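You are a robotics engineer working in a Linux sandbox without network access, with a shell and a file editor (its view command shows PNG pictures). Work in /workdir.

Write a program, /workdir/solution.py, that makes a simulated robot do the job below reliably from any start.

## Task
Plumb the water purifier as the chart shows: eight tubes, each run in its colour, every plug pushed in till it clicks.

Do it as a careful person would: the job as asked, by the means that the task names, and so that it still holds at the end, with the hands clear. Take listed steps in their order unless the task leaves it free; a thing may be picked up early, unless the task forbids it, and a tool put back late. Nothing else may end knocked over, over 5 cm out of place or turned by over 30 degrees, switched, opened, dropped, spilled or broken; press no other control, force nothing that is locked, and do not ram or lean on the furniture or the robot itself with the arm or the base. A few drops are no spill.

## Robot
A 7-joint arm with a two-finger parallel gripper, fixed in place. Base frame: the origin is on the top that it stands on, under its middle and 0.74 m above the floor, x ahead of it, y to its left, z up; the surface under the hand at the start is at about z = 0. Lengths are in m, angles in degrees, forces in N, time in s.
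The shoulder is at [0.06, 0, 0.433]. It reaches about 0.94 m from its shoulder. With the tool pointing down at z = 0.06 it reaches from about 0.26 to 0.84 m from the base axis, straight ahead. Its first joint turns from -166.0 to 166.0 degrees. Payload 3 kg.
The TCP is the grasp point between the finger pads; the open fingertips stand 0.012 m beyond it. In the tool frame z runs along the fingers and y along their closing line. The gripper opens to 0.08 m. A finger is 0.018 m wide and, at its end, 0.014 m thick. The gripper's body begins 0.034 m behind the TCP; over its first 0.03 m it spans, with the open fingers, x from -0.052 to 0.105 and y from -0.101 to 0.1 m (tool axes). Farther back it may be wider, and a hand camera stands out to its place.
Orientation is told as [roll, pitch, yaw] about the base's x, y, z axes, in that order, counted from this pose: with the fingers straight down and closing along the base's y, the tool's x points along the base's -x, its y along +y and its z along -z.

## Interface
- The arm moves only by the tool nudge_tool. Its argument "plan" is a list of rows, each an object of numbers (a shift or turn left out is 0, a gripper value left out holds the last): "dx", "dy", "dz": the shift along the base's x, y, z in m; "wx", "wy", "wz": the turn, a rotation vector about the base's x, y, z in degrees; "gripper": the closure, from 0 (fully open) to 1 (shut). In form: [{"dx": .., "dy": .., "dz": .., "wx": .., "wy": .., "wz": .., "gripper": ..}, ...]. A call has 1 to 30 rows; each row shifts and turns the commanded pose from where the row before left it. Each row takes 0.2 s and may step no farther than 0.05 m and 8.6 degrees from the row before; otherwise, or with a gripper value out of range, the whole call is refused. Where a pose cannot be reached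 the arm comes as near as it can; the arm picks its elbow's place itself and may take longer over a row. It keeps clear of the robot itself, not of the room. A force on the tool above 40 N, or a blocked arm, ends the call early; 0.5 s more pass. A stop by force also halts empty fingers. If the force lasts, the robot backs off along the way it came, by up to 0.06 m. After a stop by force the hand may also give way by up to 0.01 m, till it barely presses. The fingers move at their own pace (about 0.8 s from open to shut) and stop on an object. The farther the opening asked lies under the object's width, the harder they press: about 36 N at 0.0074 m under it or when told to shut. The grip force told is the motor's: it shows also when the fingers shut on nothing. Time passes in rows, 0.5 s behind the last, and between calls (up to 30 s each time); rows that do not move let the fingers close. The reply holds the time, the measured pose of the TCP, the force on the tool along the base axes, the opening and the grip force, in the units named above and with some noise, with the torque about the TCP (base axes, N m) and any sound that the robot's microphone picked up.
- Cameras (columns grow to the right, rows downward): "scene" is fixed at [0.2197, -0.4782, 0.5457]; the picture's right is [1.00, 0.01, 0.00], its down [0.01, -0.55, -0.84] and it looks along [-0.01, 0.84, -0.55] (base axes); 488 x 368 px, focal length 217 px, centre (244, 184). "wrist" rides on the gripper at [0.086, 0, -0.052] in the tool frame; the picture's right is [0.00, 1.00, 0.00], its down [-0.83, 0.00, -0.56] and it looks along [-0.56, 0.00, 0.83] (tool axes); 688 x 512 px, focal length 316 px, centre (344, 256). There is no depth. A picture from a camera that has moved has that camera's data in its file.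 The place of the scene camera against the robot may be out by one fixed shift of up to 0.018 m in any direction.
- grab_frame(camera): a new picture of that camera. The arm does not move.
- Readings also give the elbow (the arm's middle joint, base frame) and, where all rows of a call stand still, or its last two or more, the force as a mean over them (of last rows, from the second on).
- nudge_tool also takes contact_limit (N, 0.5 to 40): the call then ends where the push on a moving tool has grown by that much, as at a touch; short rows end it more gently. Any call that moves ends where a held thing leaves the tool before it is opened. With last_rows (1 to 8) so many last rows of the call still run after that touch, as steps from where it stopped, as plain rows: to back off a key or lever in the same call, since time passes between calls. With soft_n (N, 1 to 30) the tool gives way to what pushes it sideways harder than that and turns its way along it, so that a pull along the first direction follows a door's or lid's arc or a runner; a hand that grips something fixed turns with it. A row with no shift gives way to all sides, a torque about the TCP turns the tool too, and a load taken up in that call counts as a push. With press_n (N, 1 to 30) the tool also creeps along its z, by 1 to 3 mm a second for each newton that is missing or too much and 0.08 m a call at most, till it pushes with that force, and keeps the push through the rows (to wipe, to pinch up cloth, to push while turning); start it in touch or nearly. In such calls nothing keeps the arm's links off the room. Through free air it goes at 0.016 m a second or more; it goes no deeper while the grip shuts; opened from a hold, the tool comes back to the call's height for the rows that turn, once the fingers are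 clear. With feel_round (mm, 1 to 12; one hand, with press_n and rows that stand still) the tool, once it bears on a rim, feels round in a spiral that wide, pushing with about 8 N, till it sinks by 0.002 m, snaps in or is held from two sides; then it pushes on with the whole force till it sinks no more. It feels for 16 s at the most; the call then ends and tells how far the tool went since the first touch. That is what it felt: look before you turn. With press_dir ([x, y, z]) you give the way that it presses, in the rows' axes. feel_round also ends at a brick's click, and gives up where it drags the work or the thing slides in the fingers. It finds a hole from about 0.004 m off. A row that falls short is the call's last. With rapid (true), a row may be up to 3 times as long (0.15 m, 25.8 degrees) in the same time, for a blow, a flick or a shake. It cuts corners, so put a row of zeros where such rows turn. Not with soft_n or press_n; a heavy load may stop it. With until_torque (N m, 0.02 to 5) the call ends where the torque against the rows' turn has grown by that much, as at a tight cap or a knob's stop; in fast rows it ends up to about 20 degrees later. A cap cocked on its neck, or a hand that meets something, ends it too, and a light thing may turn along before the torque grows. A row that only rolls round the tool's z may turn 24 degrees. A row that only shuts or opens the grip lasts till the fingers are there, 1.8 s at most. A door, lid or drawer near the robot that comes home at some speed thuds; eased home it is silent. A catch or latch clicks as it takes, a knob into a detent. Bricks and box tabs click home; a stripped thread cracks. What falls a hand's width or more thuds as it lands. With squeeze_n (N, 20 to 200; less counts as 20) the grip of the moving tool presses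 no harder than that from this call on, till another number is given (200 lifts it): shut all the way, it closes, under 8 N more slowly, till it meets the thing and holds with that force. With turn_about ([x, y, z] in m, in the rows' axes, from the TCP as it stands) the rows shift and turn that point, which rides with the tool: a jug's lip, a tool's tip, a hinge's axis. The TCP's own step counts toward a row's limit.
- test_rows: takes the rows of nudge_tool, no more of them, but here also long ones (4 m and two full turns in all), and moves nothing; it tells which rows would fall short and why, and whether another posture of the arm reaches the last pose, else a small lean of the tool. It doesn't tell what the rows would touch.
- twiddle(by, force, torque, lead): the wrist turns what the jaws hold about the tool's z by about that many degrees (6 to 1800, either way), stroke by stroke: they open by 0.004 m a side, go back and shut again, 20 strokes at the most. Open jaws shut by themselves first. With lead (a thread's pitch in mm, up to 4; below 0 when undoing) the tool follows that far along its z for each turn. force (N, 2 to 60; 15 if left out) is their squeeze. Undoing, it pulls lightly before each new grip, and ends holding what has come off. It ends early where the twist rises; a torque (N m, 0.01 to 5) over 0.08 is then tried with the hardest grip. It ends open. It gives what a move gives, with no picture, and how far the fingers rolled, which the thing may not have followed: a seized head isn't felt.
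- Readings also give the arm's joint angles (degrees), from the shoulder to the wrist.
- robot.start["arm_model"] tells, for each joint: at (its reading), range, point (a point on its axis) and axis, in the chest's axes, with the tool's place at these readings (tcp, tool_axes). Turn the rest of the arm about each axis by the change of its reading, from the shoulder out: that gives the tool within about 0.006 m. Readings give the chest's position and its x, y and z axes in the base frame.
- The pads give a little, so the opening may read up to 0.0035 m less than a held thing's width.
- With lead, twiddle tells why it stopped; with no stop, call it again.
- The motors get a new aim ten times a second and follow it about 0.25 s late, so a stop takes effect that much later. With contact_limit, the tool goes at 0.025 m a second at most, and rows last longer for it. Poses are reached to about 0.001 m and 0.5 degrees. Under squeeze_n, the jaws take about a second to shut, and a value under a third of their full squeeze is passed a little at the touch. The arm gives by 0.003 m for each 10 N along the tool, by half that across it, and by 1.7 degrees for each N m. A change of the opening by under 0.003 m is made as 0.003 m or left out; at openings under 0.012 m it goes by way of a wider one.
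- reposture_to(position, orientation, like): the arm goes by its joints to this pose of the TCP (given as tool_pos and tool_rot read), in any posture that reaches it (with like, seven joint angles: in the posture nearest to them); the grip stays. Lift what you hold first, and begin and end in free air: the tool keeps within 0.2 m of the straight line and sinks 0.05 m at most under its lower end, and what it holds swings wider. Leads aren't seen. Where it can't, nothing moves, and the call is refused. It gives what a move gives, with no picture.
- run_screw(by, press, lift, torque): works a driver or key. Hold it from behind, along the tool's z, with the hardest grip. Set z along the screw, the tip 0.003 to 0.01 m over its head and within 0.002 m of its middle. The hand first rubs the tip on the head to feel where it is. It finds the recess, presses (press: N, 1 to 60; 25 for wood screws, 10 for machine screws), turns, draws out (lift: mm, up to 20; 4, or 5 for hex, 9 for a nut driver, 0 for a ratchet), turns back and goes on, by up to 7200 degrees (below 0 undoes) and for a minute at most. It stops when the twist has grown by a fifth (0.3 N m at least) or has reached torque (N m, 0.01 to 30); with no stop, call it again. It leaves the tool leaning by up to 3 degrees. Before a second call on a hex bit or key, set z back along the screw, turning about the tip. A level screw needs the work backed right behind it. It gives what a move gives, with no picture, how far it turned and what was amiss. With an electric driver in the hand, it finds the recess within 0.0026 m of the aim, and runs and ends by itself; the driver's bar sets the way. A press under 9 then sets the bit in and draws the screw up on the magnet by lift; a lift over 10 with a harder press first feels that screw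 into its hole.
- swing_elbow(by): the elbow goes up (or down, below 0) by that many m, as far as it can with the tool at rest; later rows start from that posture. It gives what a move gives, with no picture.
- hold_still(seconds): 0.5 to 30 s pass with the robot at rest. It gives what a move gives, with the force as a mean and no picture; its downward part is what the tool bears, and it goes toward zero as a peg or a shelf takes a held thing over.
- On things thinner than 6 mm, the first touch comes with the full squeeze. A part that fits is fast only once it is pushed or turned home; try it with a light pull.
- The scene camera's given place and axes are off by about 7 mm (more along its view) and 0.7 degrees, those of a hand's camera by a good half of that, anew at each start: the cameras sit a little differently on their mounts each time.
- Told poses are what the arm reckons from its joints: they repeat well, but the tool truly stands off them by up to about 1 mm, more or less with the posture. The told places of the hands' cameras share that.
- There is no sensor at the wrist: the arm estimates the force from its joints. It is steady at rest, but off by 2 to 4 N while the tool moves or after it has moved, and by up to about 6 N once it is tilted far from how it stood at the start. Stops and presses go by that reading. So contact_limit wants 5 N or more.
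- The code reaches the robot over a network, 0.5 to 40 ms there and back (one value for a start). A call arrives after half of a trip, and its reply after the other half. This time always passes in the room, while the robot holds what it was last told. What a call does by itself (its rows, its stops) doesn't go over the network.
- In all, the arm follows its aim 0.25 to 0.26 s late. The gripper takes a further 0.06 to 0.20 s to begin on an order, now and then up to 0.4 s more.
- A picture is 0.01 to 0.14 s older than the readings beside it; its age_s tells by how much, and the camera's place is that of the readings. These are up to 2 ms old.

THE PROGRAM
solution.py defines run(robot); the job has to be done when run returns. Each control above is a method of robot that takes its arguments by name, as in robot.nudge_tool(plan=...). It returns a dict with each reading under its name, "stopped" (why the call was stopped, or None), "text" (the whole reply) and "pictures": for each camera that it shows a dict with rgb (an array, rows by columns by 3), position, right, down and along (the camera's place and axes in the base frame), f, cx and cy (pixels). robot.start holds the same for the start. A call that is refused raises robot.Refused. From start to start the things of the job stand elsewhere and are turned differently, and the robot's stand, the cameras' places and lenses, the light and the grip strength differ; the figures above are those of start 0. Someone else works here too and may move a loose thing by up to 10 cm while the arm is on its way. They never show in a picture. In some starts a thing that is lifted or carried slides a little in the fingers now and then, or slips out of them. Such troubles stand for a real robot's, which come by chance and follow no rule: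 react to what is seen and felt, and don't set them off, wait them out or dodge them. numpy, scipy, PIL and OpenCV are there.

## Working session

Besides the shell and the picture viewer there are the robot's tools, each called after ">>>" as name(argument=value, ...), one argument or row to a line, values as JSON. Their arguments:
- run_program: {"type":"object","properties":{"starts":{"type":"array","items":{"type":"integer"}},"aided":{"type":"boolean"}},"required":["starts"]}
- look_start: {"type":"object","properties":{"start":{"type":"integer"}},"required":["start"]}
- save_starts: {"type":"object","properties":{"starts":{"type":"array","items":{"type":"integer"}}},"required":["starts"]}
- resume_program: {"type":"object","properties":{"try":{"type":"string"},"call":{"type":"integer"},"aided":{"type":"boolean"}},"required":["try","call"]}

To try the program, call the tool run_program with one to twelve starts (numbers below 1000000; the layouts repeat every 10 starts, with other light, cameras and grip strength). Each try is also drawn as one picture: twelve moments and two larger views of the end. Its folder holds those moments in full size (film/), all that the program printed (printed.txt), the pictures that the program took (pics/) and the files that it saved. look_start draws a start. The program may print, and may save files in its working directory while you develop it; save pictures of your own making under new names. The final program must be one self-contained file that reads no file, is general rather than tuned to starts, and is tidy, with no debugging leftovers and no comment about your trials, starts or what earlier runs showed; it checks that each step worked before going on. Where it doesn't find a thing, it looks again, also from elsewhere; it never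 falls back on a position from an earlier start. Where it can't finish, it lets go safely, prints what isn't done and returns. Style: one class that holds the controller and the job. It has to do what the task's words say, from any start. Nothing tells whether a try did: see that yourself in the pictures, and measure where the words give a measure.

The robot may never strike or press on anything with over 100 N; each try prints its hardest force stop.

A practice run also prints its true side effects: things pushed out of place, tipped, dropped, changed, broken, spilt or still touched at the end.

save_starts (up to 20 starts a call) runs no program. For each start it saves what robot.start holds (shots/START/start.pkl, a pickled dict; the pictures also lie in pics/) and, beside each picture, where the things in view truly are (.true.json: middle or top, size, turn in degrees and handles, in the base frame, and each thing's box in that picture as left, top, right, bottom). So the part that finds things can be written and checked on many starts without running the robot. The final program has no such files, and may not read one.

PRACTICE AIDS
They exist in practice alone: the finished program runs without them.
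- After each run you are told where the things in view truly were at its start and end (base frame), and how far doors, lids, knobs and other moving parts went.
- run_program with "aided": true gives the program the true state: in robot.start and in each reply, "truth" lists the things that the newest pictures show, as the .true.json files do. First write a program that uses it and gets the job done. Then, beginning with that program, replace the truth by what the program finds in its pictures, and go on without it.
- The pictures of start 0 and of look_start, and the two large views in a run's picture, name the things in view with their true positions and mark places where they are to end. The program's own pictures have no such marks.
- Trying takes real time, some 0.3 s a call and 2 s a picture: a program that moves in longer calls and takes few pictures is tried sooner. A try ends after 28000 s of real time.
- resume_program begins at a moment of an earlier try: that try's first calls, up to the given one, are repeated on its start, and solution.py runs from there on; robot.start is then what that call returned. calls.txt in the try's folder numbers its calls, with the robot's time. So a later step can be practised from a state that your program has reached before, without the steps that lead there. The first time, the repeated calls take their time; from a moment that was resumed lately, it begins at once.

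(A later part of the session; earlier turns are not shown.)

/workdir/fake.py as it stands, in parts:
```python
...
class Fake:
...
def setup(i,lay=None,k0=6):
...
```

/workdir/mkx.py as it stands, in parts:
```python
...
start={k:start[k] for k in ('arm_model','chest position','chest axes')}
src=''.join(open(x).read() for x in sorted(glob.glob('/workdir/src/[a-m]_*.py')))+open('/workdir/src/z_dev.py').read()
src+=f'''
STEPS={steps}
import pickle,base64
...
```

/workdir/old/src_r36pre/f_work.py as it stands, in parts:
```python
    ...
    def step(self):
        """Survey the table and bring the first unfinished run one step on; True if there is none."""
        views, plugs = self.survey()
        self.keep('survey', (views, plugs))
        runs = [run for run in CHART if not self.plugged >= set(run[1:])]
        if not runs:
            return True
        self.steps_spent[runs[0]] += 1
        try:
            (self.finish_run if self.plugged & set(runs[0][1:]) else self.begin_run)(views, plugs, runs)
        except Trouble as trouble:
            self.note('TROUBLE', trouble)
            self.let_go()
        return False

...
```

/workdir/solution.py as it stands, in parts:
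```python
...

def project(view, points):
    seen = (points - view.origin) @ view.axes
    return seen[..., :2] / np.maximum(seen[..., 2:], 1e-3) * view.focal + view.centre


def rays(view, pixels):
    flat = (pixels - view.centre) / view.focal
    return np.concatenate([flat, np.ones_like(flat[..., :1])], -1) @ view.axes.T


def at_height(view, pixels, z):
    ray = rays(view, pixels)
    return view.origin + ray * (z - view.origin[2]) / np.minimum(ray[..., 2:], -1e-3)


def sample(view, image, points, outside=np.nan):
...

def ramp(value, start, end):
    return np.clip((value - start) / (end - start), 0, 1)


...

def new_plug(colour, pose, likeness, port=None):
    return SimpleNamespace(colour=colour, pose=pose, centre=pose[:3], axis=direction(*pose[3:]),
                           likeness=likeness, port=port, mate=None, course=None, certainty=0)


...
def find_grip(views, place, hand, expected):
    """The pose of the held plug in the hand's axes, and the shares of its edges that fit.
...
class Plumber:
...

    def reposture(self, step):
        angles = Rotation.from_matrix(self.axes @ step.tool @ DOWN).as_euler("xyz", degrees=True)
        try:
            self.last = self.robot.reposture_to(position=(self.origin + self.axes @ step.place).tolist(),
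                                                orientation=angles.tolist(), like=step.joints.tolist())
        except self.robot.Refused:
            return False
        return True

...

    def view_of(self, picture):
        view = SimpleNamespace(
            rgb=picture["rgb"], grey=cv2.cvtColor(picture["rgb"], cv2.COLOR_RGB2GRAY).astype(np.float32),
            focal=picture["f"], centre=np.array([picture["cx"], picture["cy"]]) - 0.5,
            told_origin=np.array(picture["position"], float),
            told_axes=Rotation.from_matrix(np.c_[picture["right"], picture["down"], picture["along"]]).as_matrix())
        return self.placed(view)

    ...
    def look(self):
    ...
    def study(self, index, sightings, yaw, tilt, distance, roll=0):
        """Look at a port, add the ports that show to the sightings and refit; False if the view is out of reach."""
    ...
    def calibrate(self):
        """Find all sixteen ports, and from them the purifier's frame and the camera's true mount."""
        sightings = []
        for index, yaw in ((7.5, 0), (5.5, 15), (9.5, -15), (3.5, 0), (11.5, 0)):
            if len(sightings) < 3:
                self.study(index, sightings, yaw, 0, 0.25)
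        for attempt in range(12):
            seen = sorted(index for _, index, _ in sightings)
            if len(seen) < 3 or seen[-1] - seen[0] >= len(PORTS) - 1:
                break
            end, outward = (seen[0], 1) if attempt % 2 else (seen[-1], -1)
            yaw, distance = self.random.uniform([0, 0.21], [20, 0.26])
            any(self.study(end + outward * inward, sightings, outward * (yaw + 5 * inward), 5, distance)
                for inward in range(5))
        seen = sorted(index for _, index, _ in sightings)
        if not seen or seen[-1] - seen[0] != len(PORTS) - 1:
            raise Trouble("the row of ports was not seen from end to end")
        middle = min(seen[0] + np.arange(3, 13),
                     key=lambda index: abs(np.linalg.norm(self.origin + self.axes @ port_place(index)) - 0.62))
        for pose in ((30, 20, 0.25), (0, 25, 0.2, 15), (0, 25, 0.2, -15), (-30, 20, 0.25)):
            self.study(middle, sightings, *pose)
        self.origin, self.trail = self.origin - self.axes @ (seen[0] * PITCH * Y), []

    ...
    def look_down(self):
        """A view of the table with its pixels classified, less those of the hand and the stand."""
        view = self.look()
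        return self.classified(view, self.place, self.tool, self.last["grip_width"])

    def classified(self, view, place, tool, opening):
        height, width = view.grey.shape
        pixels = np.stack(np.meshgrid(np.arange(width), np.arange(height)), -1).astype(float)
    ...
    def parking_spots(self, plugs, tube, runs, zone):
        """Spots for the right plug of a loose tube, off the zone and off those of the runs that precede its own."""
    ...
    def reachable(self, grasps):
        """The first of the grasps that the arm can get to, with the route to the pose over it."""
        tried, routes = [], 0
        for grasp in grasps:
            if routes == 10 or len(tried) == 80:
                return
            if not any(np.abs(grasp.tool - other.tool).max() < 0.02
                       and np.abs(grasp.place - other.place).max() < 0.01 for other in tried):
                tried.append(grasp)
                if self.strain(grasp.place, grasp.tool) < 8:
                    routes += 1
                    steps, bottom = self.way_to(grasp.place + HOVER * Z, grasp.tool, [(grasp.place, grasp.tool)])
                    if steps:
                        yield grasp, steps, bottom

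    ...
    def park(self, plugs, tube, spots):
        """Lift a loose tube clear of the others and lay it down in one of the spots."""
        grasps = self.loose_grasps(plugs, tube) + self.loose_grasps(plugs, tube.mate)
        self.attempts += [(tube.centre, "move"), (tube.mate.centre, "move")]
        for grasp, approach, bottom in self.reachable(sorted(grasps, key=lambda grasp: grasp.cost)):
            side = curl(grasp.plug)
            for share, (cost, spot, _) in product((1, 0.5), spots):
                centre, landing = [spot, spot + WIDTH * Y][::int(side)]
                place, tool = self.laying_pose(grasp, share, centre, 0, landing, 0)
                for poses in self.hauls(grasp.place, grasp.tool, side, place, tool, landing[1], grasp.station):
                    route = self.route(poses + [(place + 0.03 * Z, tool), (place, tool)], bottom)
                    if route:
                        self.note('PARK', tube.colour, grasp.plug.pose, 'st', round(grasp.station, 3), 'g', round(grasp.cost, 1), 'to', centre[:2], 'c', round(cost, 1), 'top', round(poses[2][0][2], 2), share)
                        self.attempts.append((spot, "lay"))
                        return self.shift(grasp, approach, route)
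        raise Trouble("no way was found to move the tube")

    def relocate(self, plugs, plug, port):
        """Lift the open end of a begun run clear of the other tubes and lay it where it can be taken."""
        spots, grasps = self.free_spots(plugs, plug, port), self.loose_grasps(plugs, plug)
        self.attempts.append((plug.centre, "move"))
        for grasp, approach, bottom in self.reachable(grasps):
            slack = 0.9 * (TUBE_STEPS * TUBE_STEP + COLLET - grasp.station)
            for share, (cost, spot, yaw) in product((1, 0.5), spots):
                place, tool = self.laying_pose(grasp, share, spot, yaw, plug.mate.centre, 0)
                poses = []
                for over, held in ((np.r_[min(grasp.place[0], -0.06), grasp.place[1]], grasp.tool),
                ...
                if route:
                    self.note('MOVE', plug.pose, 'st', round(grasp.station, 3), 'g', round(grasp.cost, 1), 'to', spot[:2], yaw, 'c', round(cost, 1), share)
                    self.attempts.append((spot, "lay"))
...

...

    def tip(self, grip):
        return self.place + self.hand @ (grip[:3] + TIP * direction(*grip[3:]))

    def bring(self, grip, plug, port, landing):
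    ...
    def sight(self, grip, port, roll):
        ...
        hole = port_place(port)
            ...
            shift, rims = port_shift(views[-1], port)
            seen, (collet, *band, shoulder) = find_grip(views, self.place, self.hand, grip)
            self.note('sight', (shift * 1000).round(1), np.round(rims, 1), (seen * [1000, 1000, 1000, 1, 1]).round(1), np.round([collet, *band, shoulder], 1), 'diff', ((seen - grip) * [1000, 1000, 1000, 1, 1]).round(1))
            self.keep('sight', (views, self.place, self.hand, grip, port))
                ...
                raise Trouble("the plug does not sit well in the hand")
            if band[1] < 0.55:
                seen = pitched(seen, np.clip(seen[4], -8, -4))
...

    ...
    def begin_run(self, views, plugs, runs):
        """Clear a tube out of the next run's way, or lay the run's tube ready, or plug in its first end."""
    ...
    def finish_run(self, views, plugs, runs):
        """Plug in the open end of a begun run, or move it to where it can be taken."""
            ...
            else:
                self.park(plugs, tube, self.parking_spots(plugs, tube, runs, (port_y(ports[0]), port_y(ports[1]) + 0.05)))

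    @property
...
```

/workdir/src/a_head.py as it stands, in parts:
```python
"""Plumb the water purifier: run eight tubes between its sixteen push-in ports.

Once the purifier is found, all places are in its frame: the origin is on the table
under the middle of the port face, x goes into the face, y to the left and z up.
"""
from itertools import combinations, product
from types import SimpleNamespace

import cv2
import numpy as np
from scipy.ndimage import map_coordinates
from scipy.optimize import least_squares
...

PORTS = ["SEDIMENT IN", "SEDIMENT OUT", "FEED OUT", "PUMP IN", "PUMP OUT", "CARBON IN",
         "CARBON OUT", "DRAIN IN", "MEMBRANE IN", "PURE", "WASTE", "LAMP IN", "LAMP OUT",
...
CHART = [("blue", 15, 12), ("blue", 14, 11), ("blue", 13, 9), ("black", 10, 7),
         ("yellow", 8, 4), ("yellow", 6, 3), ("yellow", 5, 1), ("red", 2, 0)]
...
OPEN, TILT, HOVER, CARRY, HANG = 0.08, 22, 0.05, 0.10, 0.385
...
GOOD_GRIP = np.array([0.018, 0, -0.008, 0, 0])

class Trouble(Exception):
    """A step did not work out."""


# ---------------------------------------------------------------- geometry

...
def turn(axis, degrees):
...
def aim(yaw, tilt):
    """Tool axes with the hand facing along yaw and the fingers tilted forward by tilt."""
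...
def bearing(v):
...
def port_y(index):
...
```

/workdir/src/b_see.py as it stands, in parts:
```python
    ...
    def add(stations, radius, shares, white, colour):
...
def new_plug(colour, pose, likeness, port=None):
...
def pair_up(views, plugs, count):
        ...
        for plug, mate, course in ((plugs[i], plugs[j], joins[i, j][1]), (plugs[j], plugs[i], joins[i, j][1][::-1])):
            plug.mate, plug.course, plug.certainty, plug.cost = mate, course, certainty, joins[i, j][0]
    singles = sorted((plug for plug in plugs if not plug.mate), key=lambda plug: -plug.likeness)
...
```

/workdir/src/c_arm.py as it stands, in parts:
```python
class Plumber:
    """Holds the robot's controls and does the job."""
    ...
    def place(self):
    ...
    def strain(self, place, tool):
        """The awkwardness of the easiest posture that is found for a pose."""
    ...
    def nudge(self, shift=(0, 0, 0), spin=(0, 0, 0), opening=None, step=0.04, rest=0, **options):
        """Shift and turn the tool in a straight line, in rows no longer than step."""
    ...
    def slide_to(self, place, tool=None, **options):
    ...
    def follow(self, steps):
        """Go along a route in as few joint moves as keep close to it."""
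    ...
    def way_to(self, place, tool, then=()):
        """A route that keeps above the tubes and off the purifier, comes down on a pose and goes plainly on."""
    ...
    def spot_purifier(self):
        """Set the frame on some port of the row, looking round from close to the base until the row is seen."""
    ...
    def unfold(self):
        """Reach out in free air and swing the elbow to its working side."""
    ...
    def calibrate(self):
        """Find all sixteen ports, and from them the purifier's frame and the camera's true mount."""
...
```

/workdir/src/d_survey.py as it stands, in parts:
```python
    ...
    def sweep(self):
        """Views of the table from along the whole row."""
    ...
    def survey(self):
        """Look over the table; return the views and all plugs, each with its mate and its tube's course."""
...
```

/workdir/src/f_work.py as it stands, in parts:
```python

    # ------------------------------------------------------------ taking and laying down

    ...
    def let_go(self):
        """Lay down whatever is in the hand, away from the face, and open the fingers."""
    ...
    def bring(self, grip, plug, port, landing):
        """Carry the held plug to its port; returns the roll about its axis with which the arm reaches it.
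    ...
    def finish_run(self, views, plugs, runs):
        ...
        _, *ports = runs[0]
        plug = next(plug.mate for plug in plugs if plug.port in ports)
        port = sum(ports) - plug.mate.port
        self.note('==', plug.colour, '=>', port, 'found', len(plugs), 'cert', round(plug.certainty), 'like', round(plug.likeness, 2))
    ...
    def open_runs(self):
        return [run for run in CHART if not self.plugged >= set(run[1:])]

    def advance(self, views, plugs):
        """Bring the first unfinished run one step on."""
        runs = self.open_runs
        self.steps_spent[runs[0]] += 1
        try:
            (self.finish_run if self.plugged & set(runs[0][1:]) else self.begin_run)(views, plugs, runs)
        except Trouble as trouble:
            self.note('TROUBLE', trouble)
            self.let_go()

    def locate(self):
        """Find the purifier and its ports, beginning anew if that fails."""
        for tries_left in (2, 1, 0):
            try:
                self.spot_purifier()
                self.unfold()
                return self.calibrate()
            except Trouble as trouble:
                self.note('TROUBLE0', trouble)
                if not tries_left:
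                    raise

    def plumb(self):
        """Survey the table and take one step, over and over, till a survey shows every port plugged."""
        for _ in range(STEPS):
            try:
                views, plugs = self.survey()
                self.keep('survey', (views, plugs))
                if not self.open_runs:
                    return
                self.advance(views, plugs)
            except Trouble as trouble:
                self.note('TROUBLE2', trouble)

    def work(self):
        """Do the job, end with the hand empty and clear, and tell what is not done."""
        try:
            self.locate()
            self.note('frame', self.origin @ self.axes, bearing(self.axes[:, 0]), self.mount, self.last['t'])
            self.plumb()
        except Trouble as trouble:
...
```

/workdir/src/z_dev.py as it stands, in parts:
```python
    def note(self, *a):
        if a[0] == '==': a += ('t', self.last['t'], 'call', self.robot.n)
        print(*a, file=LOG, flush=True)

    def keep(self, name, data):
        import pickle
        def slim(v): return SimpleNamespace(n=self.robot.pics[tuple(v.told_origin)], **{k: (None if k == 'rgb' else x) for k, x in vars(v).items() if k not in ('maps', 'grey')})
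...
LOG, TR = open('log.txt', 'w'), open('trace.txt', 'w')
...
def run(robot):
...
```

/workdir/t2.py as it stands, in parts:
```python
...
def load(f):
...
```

View /workdir/v/a.png

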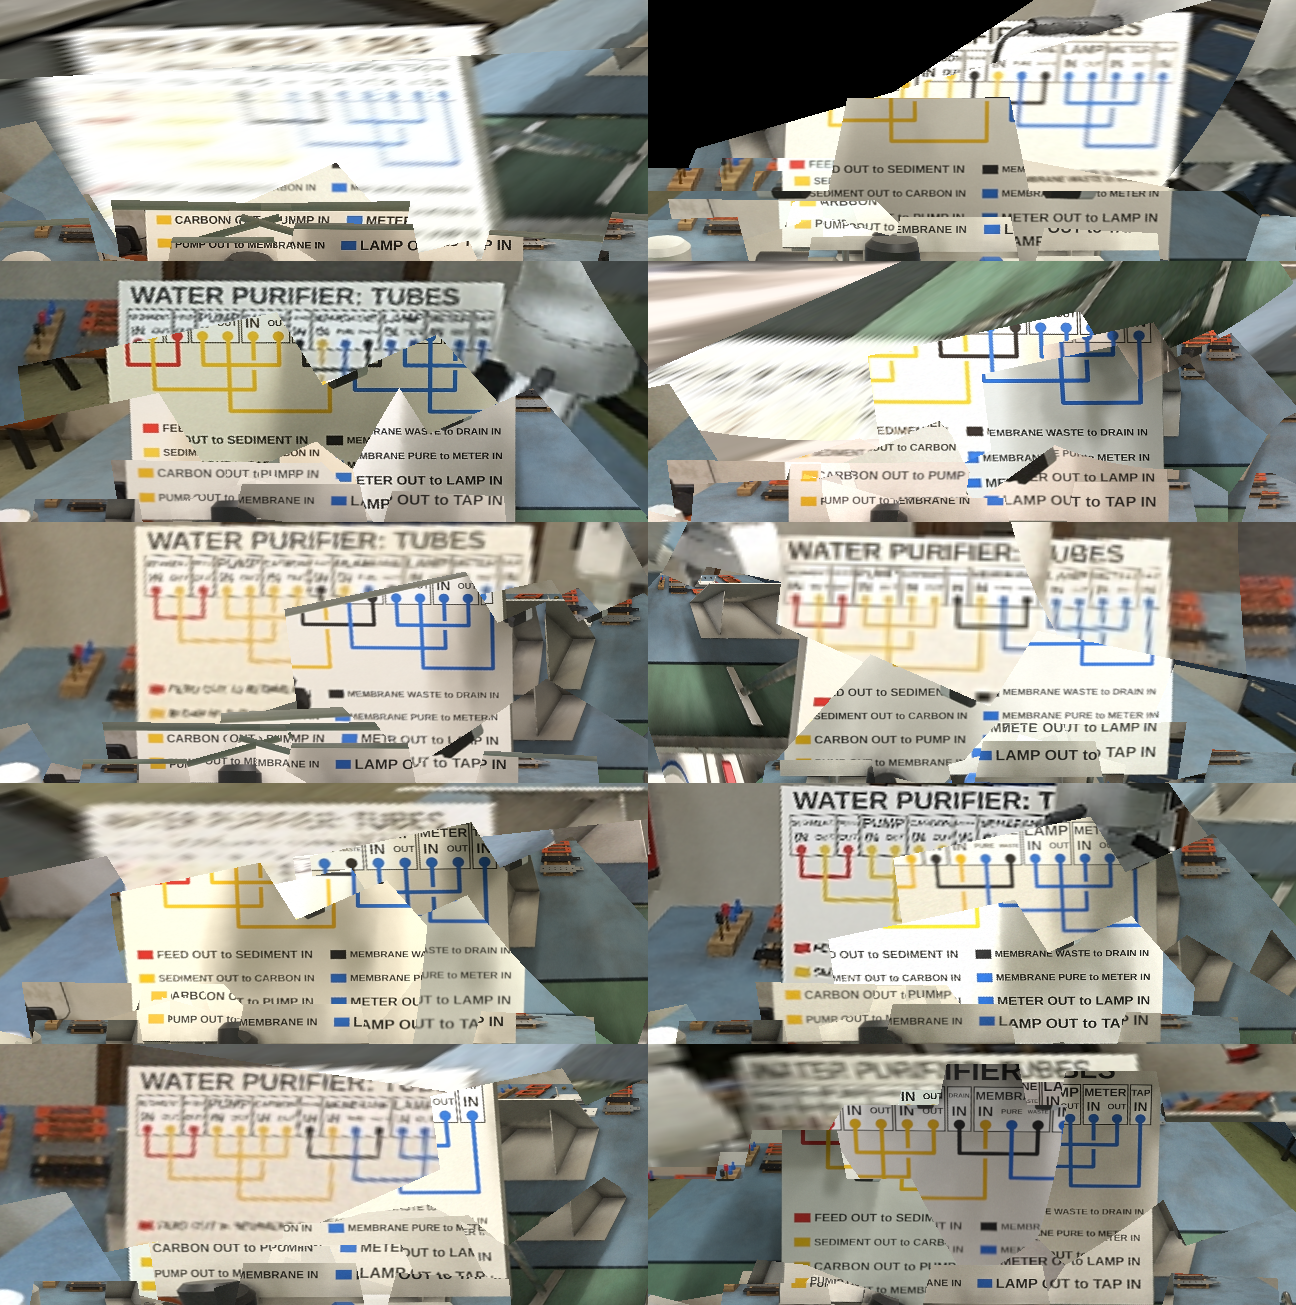

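```bash
cd /workdir && cat fake.py; grep -l "fake" t*.py; for f in $(grep -l fake t*.py | tail -2); do echo "--- $f"; cat $f; done; for i in 0 1 2 3 4 5 6 7 8 9; do python3 -c "
import pickle;s=pickle.load(open('shots/$i/start.pkl','rb'));print(s['tool_pos'],s['tool_rot'],s['joint angles'])"; done
```

```text
from dv import *
import dv
LAY={0:(-45,.40,.41),1:(0,.40,.31),2:(-45,.35,.46),3:(-45,.40,.31),4:(-45,.4,.41),5:(45,.40,-.39),6:(-45,.40,.31),7:(-45,.4,.41),8:(-45,.35,.46),9:(0,.40,.11)}
class Fake:
    class Refused(Exception): pass
    def __init__(s,i,lay=None):
        s.start=pickle.load(open(f'/workdir/shots/{i}/start.pkl','rb')); s.K=Plumber(s); s.q=s.K.joints; s.p=s.K.place; s.R=s.K.tool; s.n=0
        y,d,c=lay or LAY[i]; s.A=turn(Z,y); s.o=s.A@[d,c,0]; s.T=Plumber(s); s.T.axes,s.T.origin=s.A,s.o; s.minclear=1; s.log=[]; s.tp,s.tR=s.p,s.R
    def rep(s):
        t,R,_,_=s.K.forward(s.q[None]); s.n+=1; s.tp,s.tR=t[0],R[0]
        return {'stopped':None,'text':'','tool_pos':t[0],'tool_rot':Rotation.from_matrix(R[0]@DOWN).as_euler('xyz',degrees=True),'joint angles':s.q,'force':[0,0,0],'t':s.n}
    def mv(s,q):
        t,R,_,_=s.K.forward(s.q+(q-s.q)*np.linspace(0,1,6)[:,None])
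        c=min(s.T.hand_clearance((a-s.o)@s.A,s.A.T@r,.04) for a,r in zip(t,R)); s.minclear=min(s.minclear,c); s.q=q
    def nudge_tool(s,plan,**k):
        for r in plan:
            s.p=s.p+[r.get(a,0) for a in('dx','dy','dz')]; s.R=turn(np.array([r.get(a,0) for a in('wx','wy','wz')]),1)@s.R
            s.mv(s.K.solve(s.p,s.R,[s.q],10)[0][0])
        return s.rep()
    def reposture_to(s,position,orientation,like):
        s.p=np.array(position); s.R=Rotation.from_euler('xyz',orientation,degrees=True).as_matrix()@DOWN; s.mv(np.array(like)); s.log.append(like); return s.rep()
    def grab_frame(s,camera):
        R=s.tR; return {'pictures':{'wrist':dict(rgb=np.zeros((8,8,3),np.uint8),f=316.,cx=344,cy=256,position=s.tp+R@CAMERA,right=R@Y,down=R@unit(np.array([-.83,0,-.56])),along=R@unit(SIGHT))}}
def setup(i,lay=None,k0=6):
    F=Fake(i,lay); P=Plumber(F)
    dv.find_row=lambda v:(3,F.o+F.A@port_place(k0),bearing(F.A[:,0]))
    def fr(view,e,reach):
        T=(port_place(np.arange(16))@F.A.T+F.o-P.origin)@P.axes; j=np.linalg.norm(T-e,axis=1).argmin(); uv=project(view,T[j])
        return T[j] if np.linalg.norm(T[j]-e)<reach and 20<uv[0]<668 and 20<uv[1]<340 else None
    dv.find_ring=fr
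    return F,P
if __name__=='__main__':
  for i,lay in [(i,None) for i in (0,1,2,3,5,6,9)]+[(5,(45,.4,-.31)),(5,(0,.4,-.31)),(5,(45,.35,-.46)),(9,(0,.35,.21))]:
    for k0 in (4,11):
        F,P=setup(i,lay,k0); t=time.time(); L=[]; lk=P.look; P.look=lambda:(L.append(1),lk())[1]
        try:
            P.spot_purifier(); P.take_side(); P.calibrate(); n=len(L); V=P.survey_views(np.linspace(.36,-.36,5))
            print(i,lay,k0,'cal views',n,'surv',len(V),'calls',F.n,'clear %.3f'%F.minclear,'err',np.linalg.norm(P.origin-F.o).round(4),'%.1fs'%(time.time()-t))
        except Trouble as e: print(i,lay,k0,e)
t10.py
t11.py
t13.py
t14.py
t15.py
t16.py
t17.py
t23.py
t8.py
t9.py
--- t8.py
from dv import *
from fake import LAY
ims=[]
for i in (33,43,34,55,36,37,29,59):
    P=mk(i); v=P.view_of(P.robot.start['pictures']['wrist']); y,dd,c=LAY[i%10]; A=turn(Z,y)
    print(i,P.place,P.robot.start['tool_rot'],(v.origin@A-[dd,c,0]).round(2),v.focal)
    ims.append(cv2.resize(np.ascontiguousarray(v.rgb[::-1,::-1,::-1]),None,fx=.7,fy=.7,interpolation=cv2.INTER_AREA))
tile(ims,4)
--- t9.py
from fake import *
import sys
Plumber.note=lambda *a:0
rng=np.random.default_rng(0)
class F2(Fake):
    def rep(s):
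        r=Fake.rep(s); r['grip_width']=.013; s.J4=max(getattr(s,'J4',0),s.q[3]); return r
import fake; fake.Fake=F2
for i,lay in [(i,None) for i in map(int,sys.argv[1:])]:
    F,P=setup(i,lay,6); t=time.time(); L=[]; lk=P.look; P.look=lambda:(L.append(F.q[3]),lk())[1]
    P.spot_purifier(); P.unfold(); P.calibrate(); print('LAY',i,'cal',np.round(L),F.n,round(time.time()-t,1))
    for port in np.r_[rng.permutation(16),rng.permutation(16)]:
        t=time.time(); n=F.n; P.rise(); out=[]
        for number, y in enumerate(np.linspace(0.36, -0.36, 7) * np.copysign(1, P.place[1])):
            choices = [(-0.14, y, 0.21, -35), (-0.11, y, 0.21, -22), (-0.11, 0.85 * y, 0.21, -22),(-0.09, y, 0.18, -22), (-0.09, 0.7 * y, 0.18, -22)]
            k=next((k for k,c in enumerate(choices) if k>=1-number%2 and P.travel(np.array(c[:3]),aim(0,c[3]))),-1); out.append(f'{k}:{F.q[3]:.0f}')
        n1=F.n; t1=time.time()
        p=np.r_[rng.uniform(-.2,-.085),np.clip(port_place(port)[1]+rng.uniform(-.15,.15),-.38,.38),.015]; yaw=rng.uniform(-40,40); R=aim(yaw,22)
        way,b=P.way_to(p+HOVER*Z,R,[(p,R)]); res='nopick'
        if way:
            P.follow(way); P.slide_to(p); F.J4=0
            try: res=P.bring(GOOD_GRIP,port); P.nudge(.03*X)
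            except Trouble as e: res=e
        (res not in (0,'nopick') or any(o[0]=='-' for o in out) or F.minclear<-.006 or F.q[5]<5) and print(port,' '.join(out),n1-n,'%.1fs'%(t1-t),p[:2].round(2),round(yaw),res,F.n-n1,'%.1fs'%(time.time()-t1),F.q.round(),'J4max %.0f clear %.3f'%(F.J4,F.minclear)); F.minclear=1
[0.4209, 0.3413, 0.3778] [0.0, 0.0, 0.0] [40.8, -5.0, 2.6, 132.8, 0.3, 52.1, 43.2]
[0.3126, 0.3575, 0.3611] [0.0, 0.1, -0.2] [53.7, -13.4, 1.0, 144.6, 0.4, 48.8, 54.6]
[0.522, 0.0845, 0.4068] [0.0, 0.0, 0.0] [7.5, -11.7, 2.7, 135.5, 0.7, 56.2, 9.8]
[0.4297, 0.2249, 0.3897] [-0.1, -0.1, 0.2] [29.2, -16.9, 2.1, 143.5, 0.6, 53.4, 30.7]
[0.3219, 0.363, 0.3516] [0.0, 0.0, 0.0] [52.4, -10.8, 1.8, 143.6, 0.5, 47.3, 53.9]
[0.3063, -0.349, 0.3254] [0.0, 0.0, 0.0] [-54.6, -11.4, -0.2, 148.8, -0.1, 42.6, -54.7]
[0.4259, -0.116, 0.3535] [0.0, 0.1, 0.2] [-13.1, -22.5, -4.7, 154.4, -2.5, 48.1, -15.9]
[0.3316, 0.3547, 0.3218] [0.0, 0.0, 0.0] [50.9, -7.8, 1.6, 145.5, 0.3, 42.3, 52.3]
[0.3503, 0.3711, 0.3991] [0.0, 0.0, 0.1] [49.3, -10.9, 2.5, 135.9, 0.6, 55.0, 51.4]
[0.3469, 0.311, 0.3381] [-0.1, 0.0, 0.1] [45.6, -13.5, 1.8, 148.7, 0.5, 44.9, 46.8]
```

```bash
cd /workdir && cat > t37.py <<'EOF'
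from fake import *
import fake
Plumber.note=lambda s,*a:s.__dict__.setdefault('N',[]).append(a)
class F2(Fake):
    def rep(s):
        r=Fake.rep(s); r['grip_width']=.013; return r
fake.Fake=F2
Plumber.look_down=lambda s:0
def mkplug(x,y,yaw,side):
    p=new_plug('blue',np.array([x,y,.0075,yaw,0]),1); m=new_plug('blue',np.array([x,y+side*.05,.0075,yaw,0]),1)
    t=np.linspace(0,np.pi,43); p.course=np.c_[x-.026-.17*np.sin(t)**.7,y+side*.025*(1-np.cos(t)),0*t+.003]; p.course=np.nan_to_num(p.course); p.mate=m; return p
rng=np.random.default_rng(0)
for a in sys.argv[1:]:
    i,*lay=eval(a); F,P=setup(i,tuple(lay),6); t=time.time(); out=[]
    try:
        P.locate(); out.append('err %.3f'%np.linalg.norm(P.origin-F.o))
        for colour,right,left in CHART:
            for first in (1,0):
                try:
                    n=len(P.sweep()); P.trail=P.trail[-1:]
                    port=right if first else left
                    for k in range(3):
                        x,y,yaw=(rng.uniform(-.14,-.06),np.clip(port_y(right)+rng.uniform(-.1,.3),-.4,.4),rng.uniform(-25,25)) if first else (rng.uniform(-.1,-.06),port_y(right)+.13,rng.uniform(25,50))
                        pl=mkplug(x,y,yaw,1); R=aim(yaw,TILT); p=pl.centre-turn(Z,yaw)@GOOD_GRIP[:3]
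                        way,b=P.way_to(p+HOVER*Z,R,[(p,R)])
                        if way and P.strain(p,R)<8: break
                        way=None
                    if not way: out.append(f'{port}:nopick'); continue
                    P.follow(way); P.slide_to(p); P.N=[]
                    r=P.bring(GOOD_GRIP,pl,port,port_y(right)+.13 if first else None); P.nudge(.03*X); P.plugged.add(port)
                    top=[x for x in P.N if x[0]=='bring'][0][-1]
                    out.append(f'{port}'+(f'r{r}' if r else '')+(f'h{top}' if first and top<.38 else '')+(f'v{n}' if n<7 else '')+"'"*k)
                except Trouble as e: out.append(f'{port}:{e}')
    except Trouble as e: out.append(str(e))
    print(a,*out,'clear %.3f'%F.minclear,'%.0fs'%(time.time()-t),flush=True)
EOF
(python3 t37.py 5,45,.4,-.31 5,45,.35,-.46 5,0,.4,-.31 5,0,.4,-.11 6,0,.4,0 5,45,.4,-.41 > v/o1.txt 2>&1 &) ; python3 t37.py 9,0,.35,.21 9,0,.45,.21 1,0,.35,.41 0,-45,.45,.31 0,-45,.35,.36 0,-45,.4,.21 2>&1 | tail -20; sleep 20; tail -20 v/o1.txt
```

```text
9,0,.35,.21 err 0.000 15:nopick 12:nopick 14:nopick 11r8'' 13:nopick 9:nopick 10r-8h0.34v6'' 7v6' 8:nopick 4v6 6 3 5h0.1 1v6' 2h0.1 0 clear -0.005 29s
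9,0,.45,.21 err 0.000 15 12 14 11' 13 9 10 7 8 4 6 3 5 1 2 0 clear -0.005 26s
1,0,.35,.41 err 0.000 15h0.12' 12v6' 14' 11 13 9 10' 7 8h0.1 4 6 3' 5 1' 2' 0r8' clear -0.005 34s
0,-45,.45,.31 err 0.000 15 12 14 11 13 9 10 7 8 4 6 3 5 1 2 0 clear -0.005 26s
0,-45,.35,.36 err 0.000 15:nopick 12' 14:the port is out of reach 11 13 9 10 7 8 4 6 3 5 1 2 0' clear -0.005 61s
0,-45,.4,.21 err 0.000 15 12' 14 11 13 9'' 10 7 8 4' 6 3 5 1 2 0 clear -0.005 27s
5,45,.4,-.31 err 0.000 15 12 14 11 13 9 10 7 8 4 6' 3 5h0.1 1:the port is out of reach 2:nopick 0:the port is out of reach clear -0.005 25s
5,45,.35,-.46 err 0.000 15r-15 12 14 11 13' 9 10 7 8h0.1 4' 6h0.1 3 5:nopick 1 2' 0:nopick clear -0.005 27s
5,0,.4,-.31 err 0.000 15 12 14h0.1 11 13 9 10 7 8 4 6h0.1 3 5' 1 2h0.1 0 clear -0.005 24s
5,0,.4,-.11 err 0.000 15 12 14h0.1' 11' 13 9 10 7 8 4 6'' 3 5 1 2 0 clear -0.005 25s
6,0,.4,0 err 0.000 15 12 14 11 13 9 10 7 8h0.1' 4 6h0.1 3 5 1 2 0 clear -0.005 26s
5,45,.4,-.41 err 0.000 15 12 14 11 13 9 10 7 8 4 6 3' 5'' 1 2'' 0:nopick clear -0.005 31s
```

```bash
cd /workdir && cp -r src old/src_r38pre && python3 - <<'EOF'
import re
def sub(f, a, b):
    s = open(f).read(); assert s.count(a) == 1, (f, a, s.count(a)); open(f, 'w').write(s.replace(a, b))
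A, B, C, D, E, F = ['src/' + n + '.py' for n in 'a_head b_see c_arm d_survey e_plan f_work'.split()]
sub(A, '''class Trouble(Exception):
    """A step did not work out."""


''', '')
for f in (A, B, C, D, E, F):
    s = open(f).read(); open(f, 'w').write(s.replace('Trouble', 'RuntimeError'))
s = open(A).read()
i, j = s.index('"""Plumb'), s.index('from itertools')
s = '''"""Plumb the water purifier: run eight tubes between its sixteen push-in ports.

The hand camera finds the row of ports and is calibrated on it. Then the robot surveys the table, traces every
tube from plug to plug and takes one step: it moves a tube out of the way or pushes one plug home. It surveys
again after each step, so whatever has slipped or been moved is found anew.

Once the purifier is found, all places are in its frame: the origin is on the table under the middle of the port
face, x goes into the face, y to the left and z up. Lengths are in m and angles in degrees. A plug's pose, on the
table or as a "grip" in the hand's axes, is (x, y, z, yaw, pitch).
"""
''' + s[j:]
i, j = s.index('PORTS = ['), s.index('# ------')
s = s[:i] + '''# The ports from left to right, and the chart's runs in the order of work: colour, right port, left port.
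PORTS = ["SEDIMENT IN", "SEDIMENT OUT", "FEED OUT", "PUMP IN", "PUMP OUT", "CARBON IN", "CARBON OUT", "DRAIN IN",
         "MEMBRANE IN", "MEMBRANE PURE", "MEMBRANE WASTE", "LAMP IN", "LAMP OUT", "METER IN", "METER OUT", "TAP IN"]
CHART = [("blue", 15, 12), ("blue", 14, 11), ("blue", 13, 9), ("black", 10, 7),
         ("yellow", 8, 4), ("yellow", 6, 3), ("yellow", 5, 1), ("red", 2, 0)]
COLOURS = ("red", "yellow", "black", "blue")

# The purifier, its tubes and its table.
PITCH, PORT_HEIGHT, RING = 0.048, 0.040, 0.0116  # the ports' spacing, their height and the radius of their rims
TIP, SHOULDER, COLLET = 0.022, 0.006, 0.026      # from a plug's middle: forward, forward and back
TUBE_STEPS, TUBE_STEP = 42, 0.009                # a tube's course is traced in so many steps of this length
WIDTH = 0.075                                    # between the plugs of a tube that is laid down
TABLE_BACK, TABLE_SIDE = -0.51, 0.58

# The robot: its pole and stand in the base frame, its camera in the tool frame.
X, Y, Z = np.eye(3)
DOWN = np.diag([-1.0, 1.0, -1.0])
POLE = np.array([-0.16, 0.15])
STAND = np.array([[-0.21, -0.135, 0.064], [0.152, 0.195, 0.102]])
CAMERA, SIGHT = np.array([0.086, 0.0, -0.052]), np.array([-0.56, 0.0, 0.83])
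OPEN = 0.08

# The way of working.
TILT = 22                                        # of the fingers, which keeps the hand's body off the face
HOVER, CARRY, HANG = 0.05, 0.10, 0.385           # heights: over a grasp, to carry a plug, to lift a tube clear
GOOD_GRIP = np.array([0.018, 0, -0.008, 0, 0])
SHOWING = np.array([-0.012, 0, -0.003])          # from a port to the tip of a held plug while it is measured
MAX_STEPS, PATIENCE = 90, 20                     # steps in all, and on one run before the others get their turn


''' + s[j:]
open(A, 'w').write(s)
sub(B, "plug.mate, plug.course, plug.certainty, plug.cost = mate, course, certainty, joins[i, j][0]", "plug.mate, plug.course, plug.certainty = mate, course, certainty")
sub(F, '''        return [run for run in CHART if not self.plugged >= set(run[1:])]
''', '''        runs = [run for run in CHART if not self.plugged >= set(run[1:])]
        return sorted(runs, key=lambda run: self.steps_spent[run] // PATIENCE)
''')
sub(F, '''        plug = next(plug.mate for plug in plugs if plug.port in ports)
''', '''        plug = next((plug.mate for plug in plugs if plug.port in ports), None)
        if plug is None:
            raise RuntimeError("the tube's open end is not in sight")
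''')
s = open(F).read(); i = s.index('    def advance(')
s = s[:i] + '''    def advance(self, views, plugs):
        """Bring the first open run one step on."""
        runs = self.open_runs
        self.steps_spent[runs[0]] += 1
        begun = self.plugged & set(runs[0][1:])
        try:
            (self.finish_run if begun else self.begin_run)(views, plugs, runs)
        finally:
            if self.last["finger_force"] > 5:
                self.let_go()

    def locate(self):
        """Find the purifier and its ports, beginning anew if that fails; True once they are found."""
        for _ in range(3):
            try:
                self.spot_purifier()
                self.unfold()
                self.calibrate()
                self.note('frame', self.origin @ self.axes, bearing(self.axes[:, 0]), self.mount, self.last['t'])
                return True
            except (RuntimeError, self.robot.Refused) as setback:
                print(f"Setback: {setback}.")
        return False

    def plumb(self):
        """Survey the table and take one step, over and over, till a survey shows every port plugged."""
        for _ in range(MAX_STEPS):
            try:
                views, plugs = self.survey()
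                self.keep('survey', (views, plugs))
                if not self.open_runs:
                    return
                self.advance(views, plugs)
            except (RuntimeError, ValueError, self.robot.Refused) as setback:
                self.note('TROUBLE', setback)
                print(f"Setback: {setback}.")

    def work(self):
        """Do the job, end with the hand empty and clear, and tell what is not done."""
        if self.locate():
            self.plumb()
        if self.place[2] < 0.15:
            self.nudge((-np.clip(self.place[0] + 0.08, 0, 0.06), 0, 0.18 - self.place[2]), contact_limit=15)
        for colour, right, left in self.open_runs:
            print(f"Not done: the {colour} tube between {PORTS[left]} and {PORTS[right]}.")
        print(f"{len(self.plugged)} of {len(PORTS)} plugs are home.")
'''
open(F, 'w').write(s)
EOF
sed -n '/def let_go/,/plugging in/p' src/f_work.py; python3 tr.py 037_start111 556 600 | cut -c1-220 | head -50; head -5 runs/037_start111/calls.txt; grep -c . runs/037_start111/calls.txt; grep -i "left the" runs/037_start111/calls.txt | head -3
```

```text
    def let_go(self):
        """Lay down whatever is in the hand, away from the face, and open the fingers."""
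        if 0.002 < self.last["grip_width"] and self.last["finger_force"] > 5 and self.place[2] > 0.03:
            self.nudge((-np.clip(self.place[0] + 0.11, 0, 0.09), 0, 0), contact_limit=10)
            self.nudge((0, 0, 0.025 - self.place[2]), contact_limit=7)
        self.set_fingers(max(self.last["grip_width"], 0.026))

    # ------------------------------------------------------------ plugging in
557 like[109 42 -34 115 42 29 24] > [-154.8 267.1 150. ] [21. 5. 3.] F[-0. -0. 0.] 
558 like[117 56 -43 116 71 15 -7] > [-87.2 241.6 119.8] [31. 22. 0.] F[1. 1. 0.] 
559 like[109 62 -36 109 76 12 -12] > [-68. 241.9 66. ] [31. 22. 0.] F[ 2. 1. -0.] 
561 [0. 0. 0.] g0.61 > [-68.1 241.8 66. ] [31. 22. 0.] F[ 2. 1. -0.] 
562 [ 0.4 -0.2 -20.2] > [-67.8 241.2 45.9] [31. 23. -0.] F[ 1. -0. -0.] 
563 [ 0.1 0.4 -30.1] cl7 > [-67.5 241.9 16.1] [31. 23. -0.] F[ 0. 1. -2.] 
564 [0. 0. 0.] g1.00 > [-67.5 241.9 16.1] [32. 23. -0.] F[ 0. 1. -1.] 
565 [ 0. 0. 40.] cl12 > [-67.6 242. 55.7] [32. 23. -0.] F[ 1. 1. -1.] 
566 [ 0.1 -13.4 48.4] cl12 > [-67.7 228.6 103.7] [32. 23. -0.] F[ 1. 0. -1.] 
567 [ 0.2 -13.4 48.4] cl12 > [-67.6 215.2 152.7] [31. 11. -0.] F[-0. -1. -1.] 
568 like[105 42 -37 120 46 22 3] > [-67.5 215.4 152. ] [32. 11. -0.] F[ 1. 0. -0.] 
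569 [ -0. -13.5 48. ] cl12 > [-67.9 201.9 199.7] [32. 11. -0.] F[ 1. -0. 0.] 
570 [ 2.3 0. 46.6] cl12 > [-65.5 201.8 246.3] [32. 11. -0.] F[1. 0. 1.] 
571 [ 1.7 0.1 46.2] cl12 > [-63.3 201. 292.5] [32. 11. -0.] F[ 1. 1. -0.] 
572 [ 1.4 0.9 46.3] cl12 > [-62.2 202.3 339.1] [32. 11. -0.] F[ 1. 1. -1.] 
573 [ 2.2 -0.4 45.9] cl12 > [-60.2 202.6 384.9] [32. 11. -0.] F[-0. 0. -0.] 
574 [ 1.5 -54.3 0.1] cl12 > [-59.3 148.5 385. ] [27. -1. 0.] F[ 2. 1. -1.] 
575 like[140 20 -86 122 24 60 14] > [-59. 148.1 385.1] [27. -2. -0.] F[ 1. 0. -1.] 
576 [ 1.5 -53.5 -0.1] cl12 > [-57.3 94.6 385.5] [ 23. -14. 1.] F[ 0. -2. 1.] 
577 [ 1.1 -53.8 -0.5] cl12 > [-55.9 41.4 384.9] [ 18. -27. 0.] F[ 1. -2. 0.] 
578 [ 1. -54.3 0.1] cl12 > [-55. -12.9 385.3] [ 14. -28. -0.] F[ 0. -2. 1.] 
579 [ 1.4 -53.7 -0.3] cl12 > [-53.4 -67.1 384.6] [ 9. -29. 0.] F[ 1. -2. 0.] 
580 [ 1. -53.2 0.4] cl12 > [ -52.7 -120.6 385.1] [ 5. -30. 0.] F[ 1. -2. 1.] 
581 [ 1.6 -53.5 -0.1] cl12 > [ -51.2 -173.5 384.8] [ 0. -30. -0.] F[ 2. -2. 1.] 
582 [ 0.1 -0.6 -37.3] cl12 > [ -51. -174.2 348. ] [ -0. -30. -0.] F[ 0. -3. 1.] 
583 [ -0.1 0.1 -38. ] cl12 > [ -51.4 -174.1 310. ] [ -0. -30. -0.] F[ 1. -2. 1.] 
584 [ 0.3 -20. -50. ] cl12 > [ -50.8 -193.9 259.5] [ 0. -30. 0.] F[ 0. -2. 1.] 
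585 like[ 127 16 -109 151 24 67 -2] > [ -50.8 -194. 259.6] [ 0. -30. 0.] F[ 0. -2. 0.] 
586 like[ 120 25 -101 150 32 71 -9] > [ -50.6 -194.1 260.7] [ 0. -30. 0.] F[ 0. -2. 0.] 
587 [ -0.5 -20. -50.7] cl12 > [ -51.7 -213.8 209.2] [ -0. -18. 0.] F[ 0. -3. -0.] 
588 like[117 35 -92 158 50 58 -21] > [ -51.6 -214.4 210.2] [ -0. -18. 0.] F[ 0. -2. -0.] 
589 [ 0.5 -19.7 -50.2] cl12 > [ -50.7 -233.8 159.8] [ 0. 6. -0.] F[ 1. 1. -0.] 
590 like[115 37 -73 165 94 31 -47] > [ -50.7 -233.5 160.3] [ 0. 6. -0.] F[ 1. 0. -1.] 
591 [ -5.4 -15.6 -47.5] cl12 > [ -56.3 -249.7 112.8] [-0. 18. 0.] F[ 0. 1. -0.] 
592 [ -4.8 -14.4 -47.3] cl12 > [ -61.7 -263.5 64.8] [-0. 18. -0.] F[ 0. 1. -1.] 
593 [ 10.6 -0.7 -19.3] cl12 > [ -51. -264.1 45.6] [-0. 18. -0.] F[ 1. 1. -0.] 
594 [-0.1 0. 4.9] > [ -50.5 -265.3 50.8] [ 0. 18. 0.] F[ 0. 0. -1.] 
596 [ -0.6 1.2 -10.3] > [ -51.3 -263.9 40. ] [-0. 18. 0.] F[ 0. 1. -1.] 
598 [ 0.2 -0.2 5.5] > [ -51.4 -263.8 45.7] [-0. 18. -0.] F[ 0. 1. -1.] 
600 [ 6. -0.1 2.8] > [ -44.8 -263.8 48.7] [-0. 18. -0.] F[-0. 1. -1.] 
1 0.0 s grab_frame
2 1.0 s nudge_tool
3 2.3 s nudge_tool
4 4.1 s reposture_to
5 5.9 s reposture_to
1553
```

```bash
cd /workdir && python3 - <<'EOF'
def sub(f, a, b):
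    s = open(f).read(); assert s.count(a) == 1, (f, a, s.count(a)); open(f, 'w').write(s.replace(a, b))
A, B, C, D, E, F = ['src/' + n + '.py' for n in 'a_head b_see c_arm d_survey e_plan f_work'.split()]
sub(F, '''        begun = self.plugged & set(runs[0][1:])
        try:
            (self.finish_run if begun else self.begin_run)(views, plugs, runs)
        finally:
            if self.last["finger_force"] > 5:
                self.let_go()
''', '''        if self.plugged & set(runs[0][1:]):
            self.finish_run(views, plugs, runs)
        else:
            self.begin_run(views, plugs, runs)
''')
sub(F, '''            except (RuntimeError, self.robot.Refused) as setback:
''', '''            except Exception as setback:
''')
sub(F, '''            except (RuntimeError, ValueError, self.robot.Refused) as setback:
                self.note('TROUBLE', setback)
                print(f"Setback: {setback}.")
''', '''            except Exception as setback:
                self.note('TROUBLE', setback)
                print(f"Setback: {setback}.")
                self.let_go()
''')
sub('src/z_dev.py', "        print(*a, file=LOG, flush=True)\n", "        print(*a, file=LOG, flush=True)\n        if a[0] == 'TROUBLE' and type(a[1]) is not RuntimeError:\n            import traceback; traceback.print_exc(file=LOG); print('CRASH')\n")
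EOF
cat > fin.sh <<'EOF'
#!/bin/bash
cd /workdir; (cat src/[a-m]_*.py | grep -v '^ *self\.\(note\|keep\)('; printf '\n\ndef run(robot):\n    Plumber(robot).work()\n') > solution.py
python3 -c "import ast;ast.parse(open('solution.py').read())"; python3 -m pyflakes solution.py; python3 -m pycodestyle --max-line-length=120 solution.py 2>&1 | head -20; awk 'length>120{print FILENAME": "FNR": "length}' solution.py; wc -l solution.py
EOF
cat > mk.sh <<'EOF'
#!/bin/bash
cd /workdir; (cat src/[a-m]_*.py src/z_dev.py; echo "MAX_STEPS = ${1:-30}") > solution.py; python3 -c "import ast;ast.parse(open('solution.py').read())"; wc -l solution.py
EOF
sed -i 's/^STEPS={steps}/MAX_STEPS={steps}/' mkx.py; chmod +x fin.sh; ./fin.sh; python3 - <<'EOF'
import ast
src=open('/workdir/solution.py').read(); t=ast.parse(src)
import re
for n in ast.walk(t):
    if isinstance(n,ast.FunctionDef):
        if len(re.findall(r'\b'+n.name+r'\b',src))<2: print('unused',n.name)
        st={x.id for x in ast.walk(n) if isinstance(x,ast.Name) and isinstance(x.ctx,ast.Store)}|{a.arg for a in n.args.args}
        ld={x.id for x in ast.walk(n) if isinstance(x,ast.Name) and isinstance(x.ctx,ast.Load)}
        u=st-ld-{'_'}
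        if u: print(n.name,u)
print([n.name for n in ast.walk(t) if isinstance(n,ast.FunctionDef) and not ast.get_docstring(n)])
EOF
```

```text
python3.13: No module named pycodestyle
solution.py: 1611: 122
1663 solution.py
unused __init__
hauls {'self'}
laying_pose {'self'}
park {'cost'}
relocate {'cost'}
pose_for {'self'}
sight {'shoulder'}
uncover {'self'}
['unit', 'turn', 'bearing', 'wrapped', 'port_place', 'port_y', 'grid', 'project', 'rays', 'at_height', 'ramp', 'direction', 'new_plug', 'gap', 'run', 'add', 'contrast', '__init__', 'place', 'tool', 'joints', 'force', 'hand_clearance', 'slide_to', 'set_fingers', 'reposture', 'view_of', 'look', 'classified', 'tip', 'open_runs', 'misfit', 'above', 'misfit']
python3.13: No module named pyflakes
```

```bash
cd /workdir && python3 - <<'EOF'
def sub(f, a, b, n=1):
    s = open(f).read(); assert s.count(a) == n, (f, a, s.count(a)); open(f, 'w').write(s.replace(a, b))
A, B, C, D, E, F = ['src/' + n + '.py' for n in 'a_head b_see c_arm d_survey e_plan f_work'.split()]
sub(F, '''                self.park(plugs, tube, self.parking_spots(plugs, tube, runs, (port_y(ports[0]), port_y(ports[1]) + 0.05)))
''', '''                zone = port_y(ports[0]), port_y(ports[1]) + 0.05
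                self.park(plugs, tube, self.parking_spots(plugs, tube, runs, zone))
''')
sub(F, "for share, (cost, spot, _) in product", "for share, (_, spot, _) in product")
sub(F, "for share, (cost, spot, yaw) in product", "for share, (_, spot, yaw) in product")
sub(F, "'c', round(cost, 1), 'top'", "'c', round(spots[0][0], 1), 'top'")
sub(F, "'c', round(cost, 1), share", "'c', round(spots[0][0], 1), share")
sub(F, "seen, (collet, *band, shoulder) = find_grip(views, self.place, self.hand, grip)", "seen, (collet, _, band, _) = find_grip(views, self.place, self.hand, grip)")
sub(F, "np.round([collet, *band, shoulder], 1)", "np.round([collet, 0, band, 0], 1)")
sub(F, "if band[1] < 0.55:", "if band < 0.55:")
sub(F, '"""The first of the grasps that the arm can get to, with the route to the pose over it."""', '"""Those of the grasps that the arm can get to, each with the route to the pose over it and the last step."""')
sub(F, '''    def tip(self, grip):
''', '''    def tip(self, grip):
        """Where the held plug's tip is."""
''')
sub(C, '''            any(self.study(end + outward * inward, sightings, outward * (yaw + 5 * inward), 5, distance)
                for inward in range(5))
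''', '''            for inward in range(5):
                if self.study(end + outward * inward, sightings, outward * (yaw + 5 * inward), 5, distance):
                    break
''')
sub(C, '''    def reposture(self, step):
''', '''    def reposture(self, step):
        """Go to a step's pose and posture by the joints; False if the robot refuses."""
''')
sub(C, '''    def view_of(self, picture):
''', '''    def view_of(self, picture):
        """A picture together with its camera's place and axes in the present frame."""
''')
sub(D, '''        view = self.look()
        return self.classified(view, self.place, self.tool, self.last["grip_width"])

    def classified(self, view, place, tool, opening):
''', '''        return self.classified(self.look(), self.place, self.tool, self.last["grip_width"])

    def classified(self, view, place, tool, opening):
        """Classify a view that was taken with the hand in this pose and so far open."""
''')
sub(D, '"""A view of the table with its pixels classified, less those of the hand and the stand."""', '"""A view of the table with its pixels classified, less those of the fingers and the stand."""')
sub(A, '''def project(view, points):
''', '''def project(view, points):
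    """The pixels at which points are seen."""
''')
sub(A, '''def rays(view, pixels):
    flat = (pixels - view.centre) / view.focal
    return np.concatenate([flat, np.ones_like(flat[..., :1])], -1) @ view.axes.T


def at_height(view, pixels, z):
    ray = rays(view, pixels)
''', '''def at_height(view, pixels, z):
    """The points at a height that are seen at the pixels."""
    flat = (pixels - view.centre) / view.focal
    ray = np.concatenate([flat, np.ones_like(flat[..., :1])], -1) @ view.axes.T
''')
sub(B, '''def ramp(value, start, end):
''', '''def ramp(value, start, end):
    """0 up to start, 1 from end on, and linear between them."""
''')
sub(B, '''def new_plug(colour, pose, likeness, port=None):
''', '''def new_plug(colour, pose, likeness, port=None):
    """A plug as found in a survey; its mate and its tube's course are added later."""
''')
EOF
grep -n "rays(" src/*.py; ./fin.sh 2>&1 | grep -v "No module"; sed -n '/^class Plumber/,/def forward/p' solution.py | head -30; tail -75 solution.py
```

```text
src/c_arm.py:209:    def strays(self, joints):
src/c_arm.py:219:            while count > 1 and self.strays(steps[count - 1].joints) > 0.018:
src/z_exp.py:14:        if P.strays(q[k]) > .05: continue
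1668 solution.py
class Plumber:
    """Holds the robot's controls and does the job."""

    def __init__(self, robot):
        self.robot = robot
        self.last = robot.start
        self.origin, self.axes = np.zeros(3), np.eye(3)
        self.mount = np.zeros(6)
        self.side = 1
        self.random = np.random.default_rng(0)
        model = robot.start["arm_model"]
        chest, chest_axes = np.array(robot.start["chest position"]), np.array(robot.start["chest axes"])
        self.arm = SimpleNamespace(
            at=np.array(model["at"]), limits=np.array(model["range"]).T,
            points=np.array(model["point"]) @ chest_axes + chest,
            axes=unit(np.array(model["axis"]) @ chest_axes),
            tcp=np.array(model["tcp"]) @ chest_axes + chest,
            tool=(np.array(model["tool_axes"]) @ chest_axes).T)
        self.trail = []
        self.plugged = set()
        self.attempts = []
        self.steps_spent = dict.fromkeys(CHART, 0)
        self.table_colour = None

    # ------------------------------------------------------------ readings

    @property
    def place(self):
        return (np.array(self.last["tool_pos"]) - self.origin) @ self.axes

                spots = self.parking_spots(plugs, tube, runs[1:] or runs, move.zone)
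                if spots and spots[0][0] < 5 and self.misfortune(tube.centre, "move") < 3:
                    return self.park(plugs, tube, spots)
        tube = move.plug if curl(move.plug) > 0 else move.plug.mate
        untangle = patient and move.plug.hooked and self.misfortune(tube.centre, "move") < 2
        if untangle or not self.plug_in(views, plugs, move.plug, move.port, move.landing):
            self.park(plugs, tube, self.parking_spots(plugs, tube, runs, None))

    def finish_run(self, views, plugs, runs):
        """Plug in the open end of a begun run, or move it to where it can be taken."""
        _, *ports = runs[0]
        plug = next((plug.mate for plug in plugs if plug.port in ports), None)
        if plug is None:
            raise RuntimeError("the tube's open end is not in sight")
        port = sum(ports) - plug.mate.port
        sure = plug.certainty > max(6, 14 - 2 * self.steps_spent[runs[0]])
        if not (sure and self.plug_in(views, plugs, plug, port)):
            tube = self.uncover(views, plugs, plug)
            if tube is plug or self.misfortune(tube.centre, "move") > 1:
                self.relocate(plugs, plug, port)
            else:
                zone = port_y(ports[0]), port_y(ports[1]) + 0.05
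                self.park(plugs, tube, self.parking_spots(plugs, tube, runs, zone))

    @property
    def open_runs(self):
        runs = [run for run in CHART if not self.plugged >= set(run[1:])]
        return sorted(runs, key=lambda run: self.steps_spent[run] // PATIENCE)

    def advance(self, views, plugs):
        """Bring the first open run one step on."""
        runs = self.open_runs
        self.steps_spent[runs[0]] += 1
        if self.plugged & set(runs[0][1:]):
            self.finish_run(views, plugs, runs)
        else:
            self.begin_run(views, plugs, runs)

    def locate(self):
        """Find the purifier and its ports, beginning anew if that fails; True once they are found."""
        for _ in range(3):
            try:
                self.spot_purifier()
                self.unfold()
                self.calibrate()
                return True
            except Exception as setback:
                print(f"Setback: {setback}.")
        return False

    def plumb(self):
        """Survey the table and take one step, over and over, till a survey shows every port plugged."""
        for _ in range(MAX_STEPS):
            try:
                views, plugs = self.survey()
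                if not self.open_runs:
                    return
                self.advance(views, plugs)
            except Exception as setback:
                print(f"Setback: {setback}.")
                self.let_go()

    def work(self):
        """Do the job, end with the hand empty and clear, and tell what is not done."""
        if self.locate():
            self.plumb()
        if self.place[2] < 0.15:
            self.nudge((-np.clip(self.place[0] + 0.08, 0, 0.06), 0, 0.18 - self.place[2]), contact_limit=15)
        for colour, right, left in self.open_runs:
            print(f"Not done: the {colour} tube between {PORTS[left]} and {PORTS[right]}.")
        print(f"{len(self.plugged)} of {len(PORTS)} plugs are home.")


def run(robot):
    Plumber(robot).work()
```

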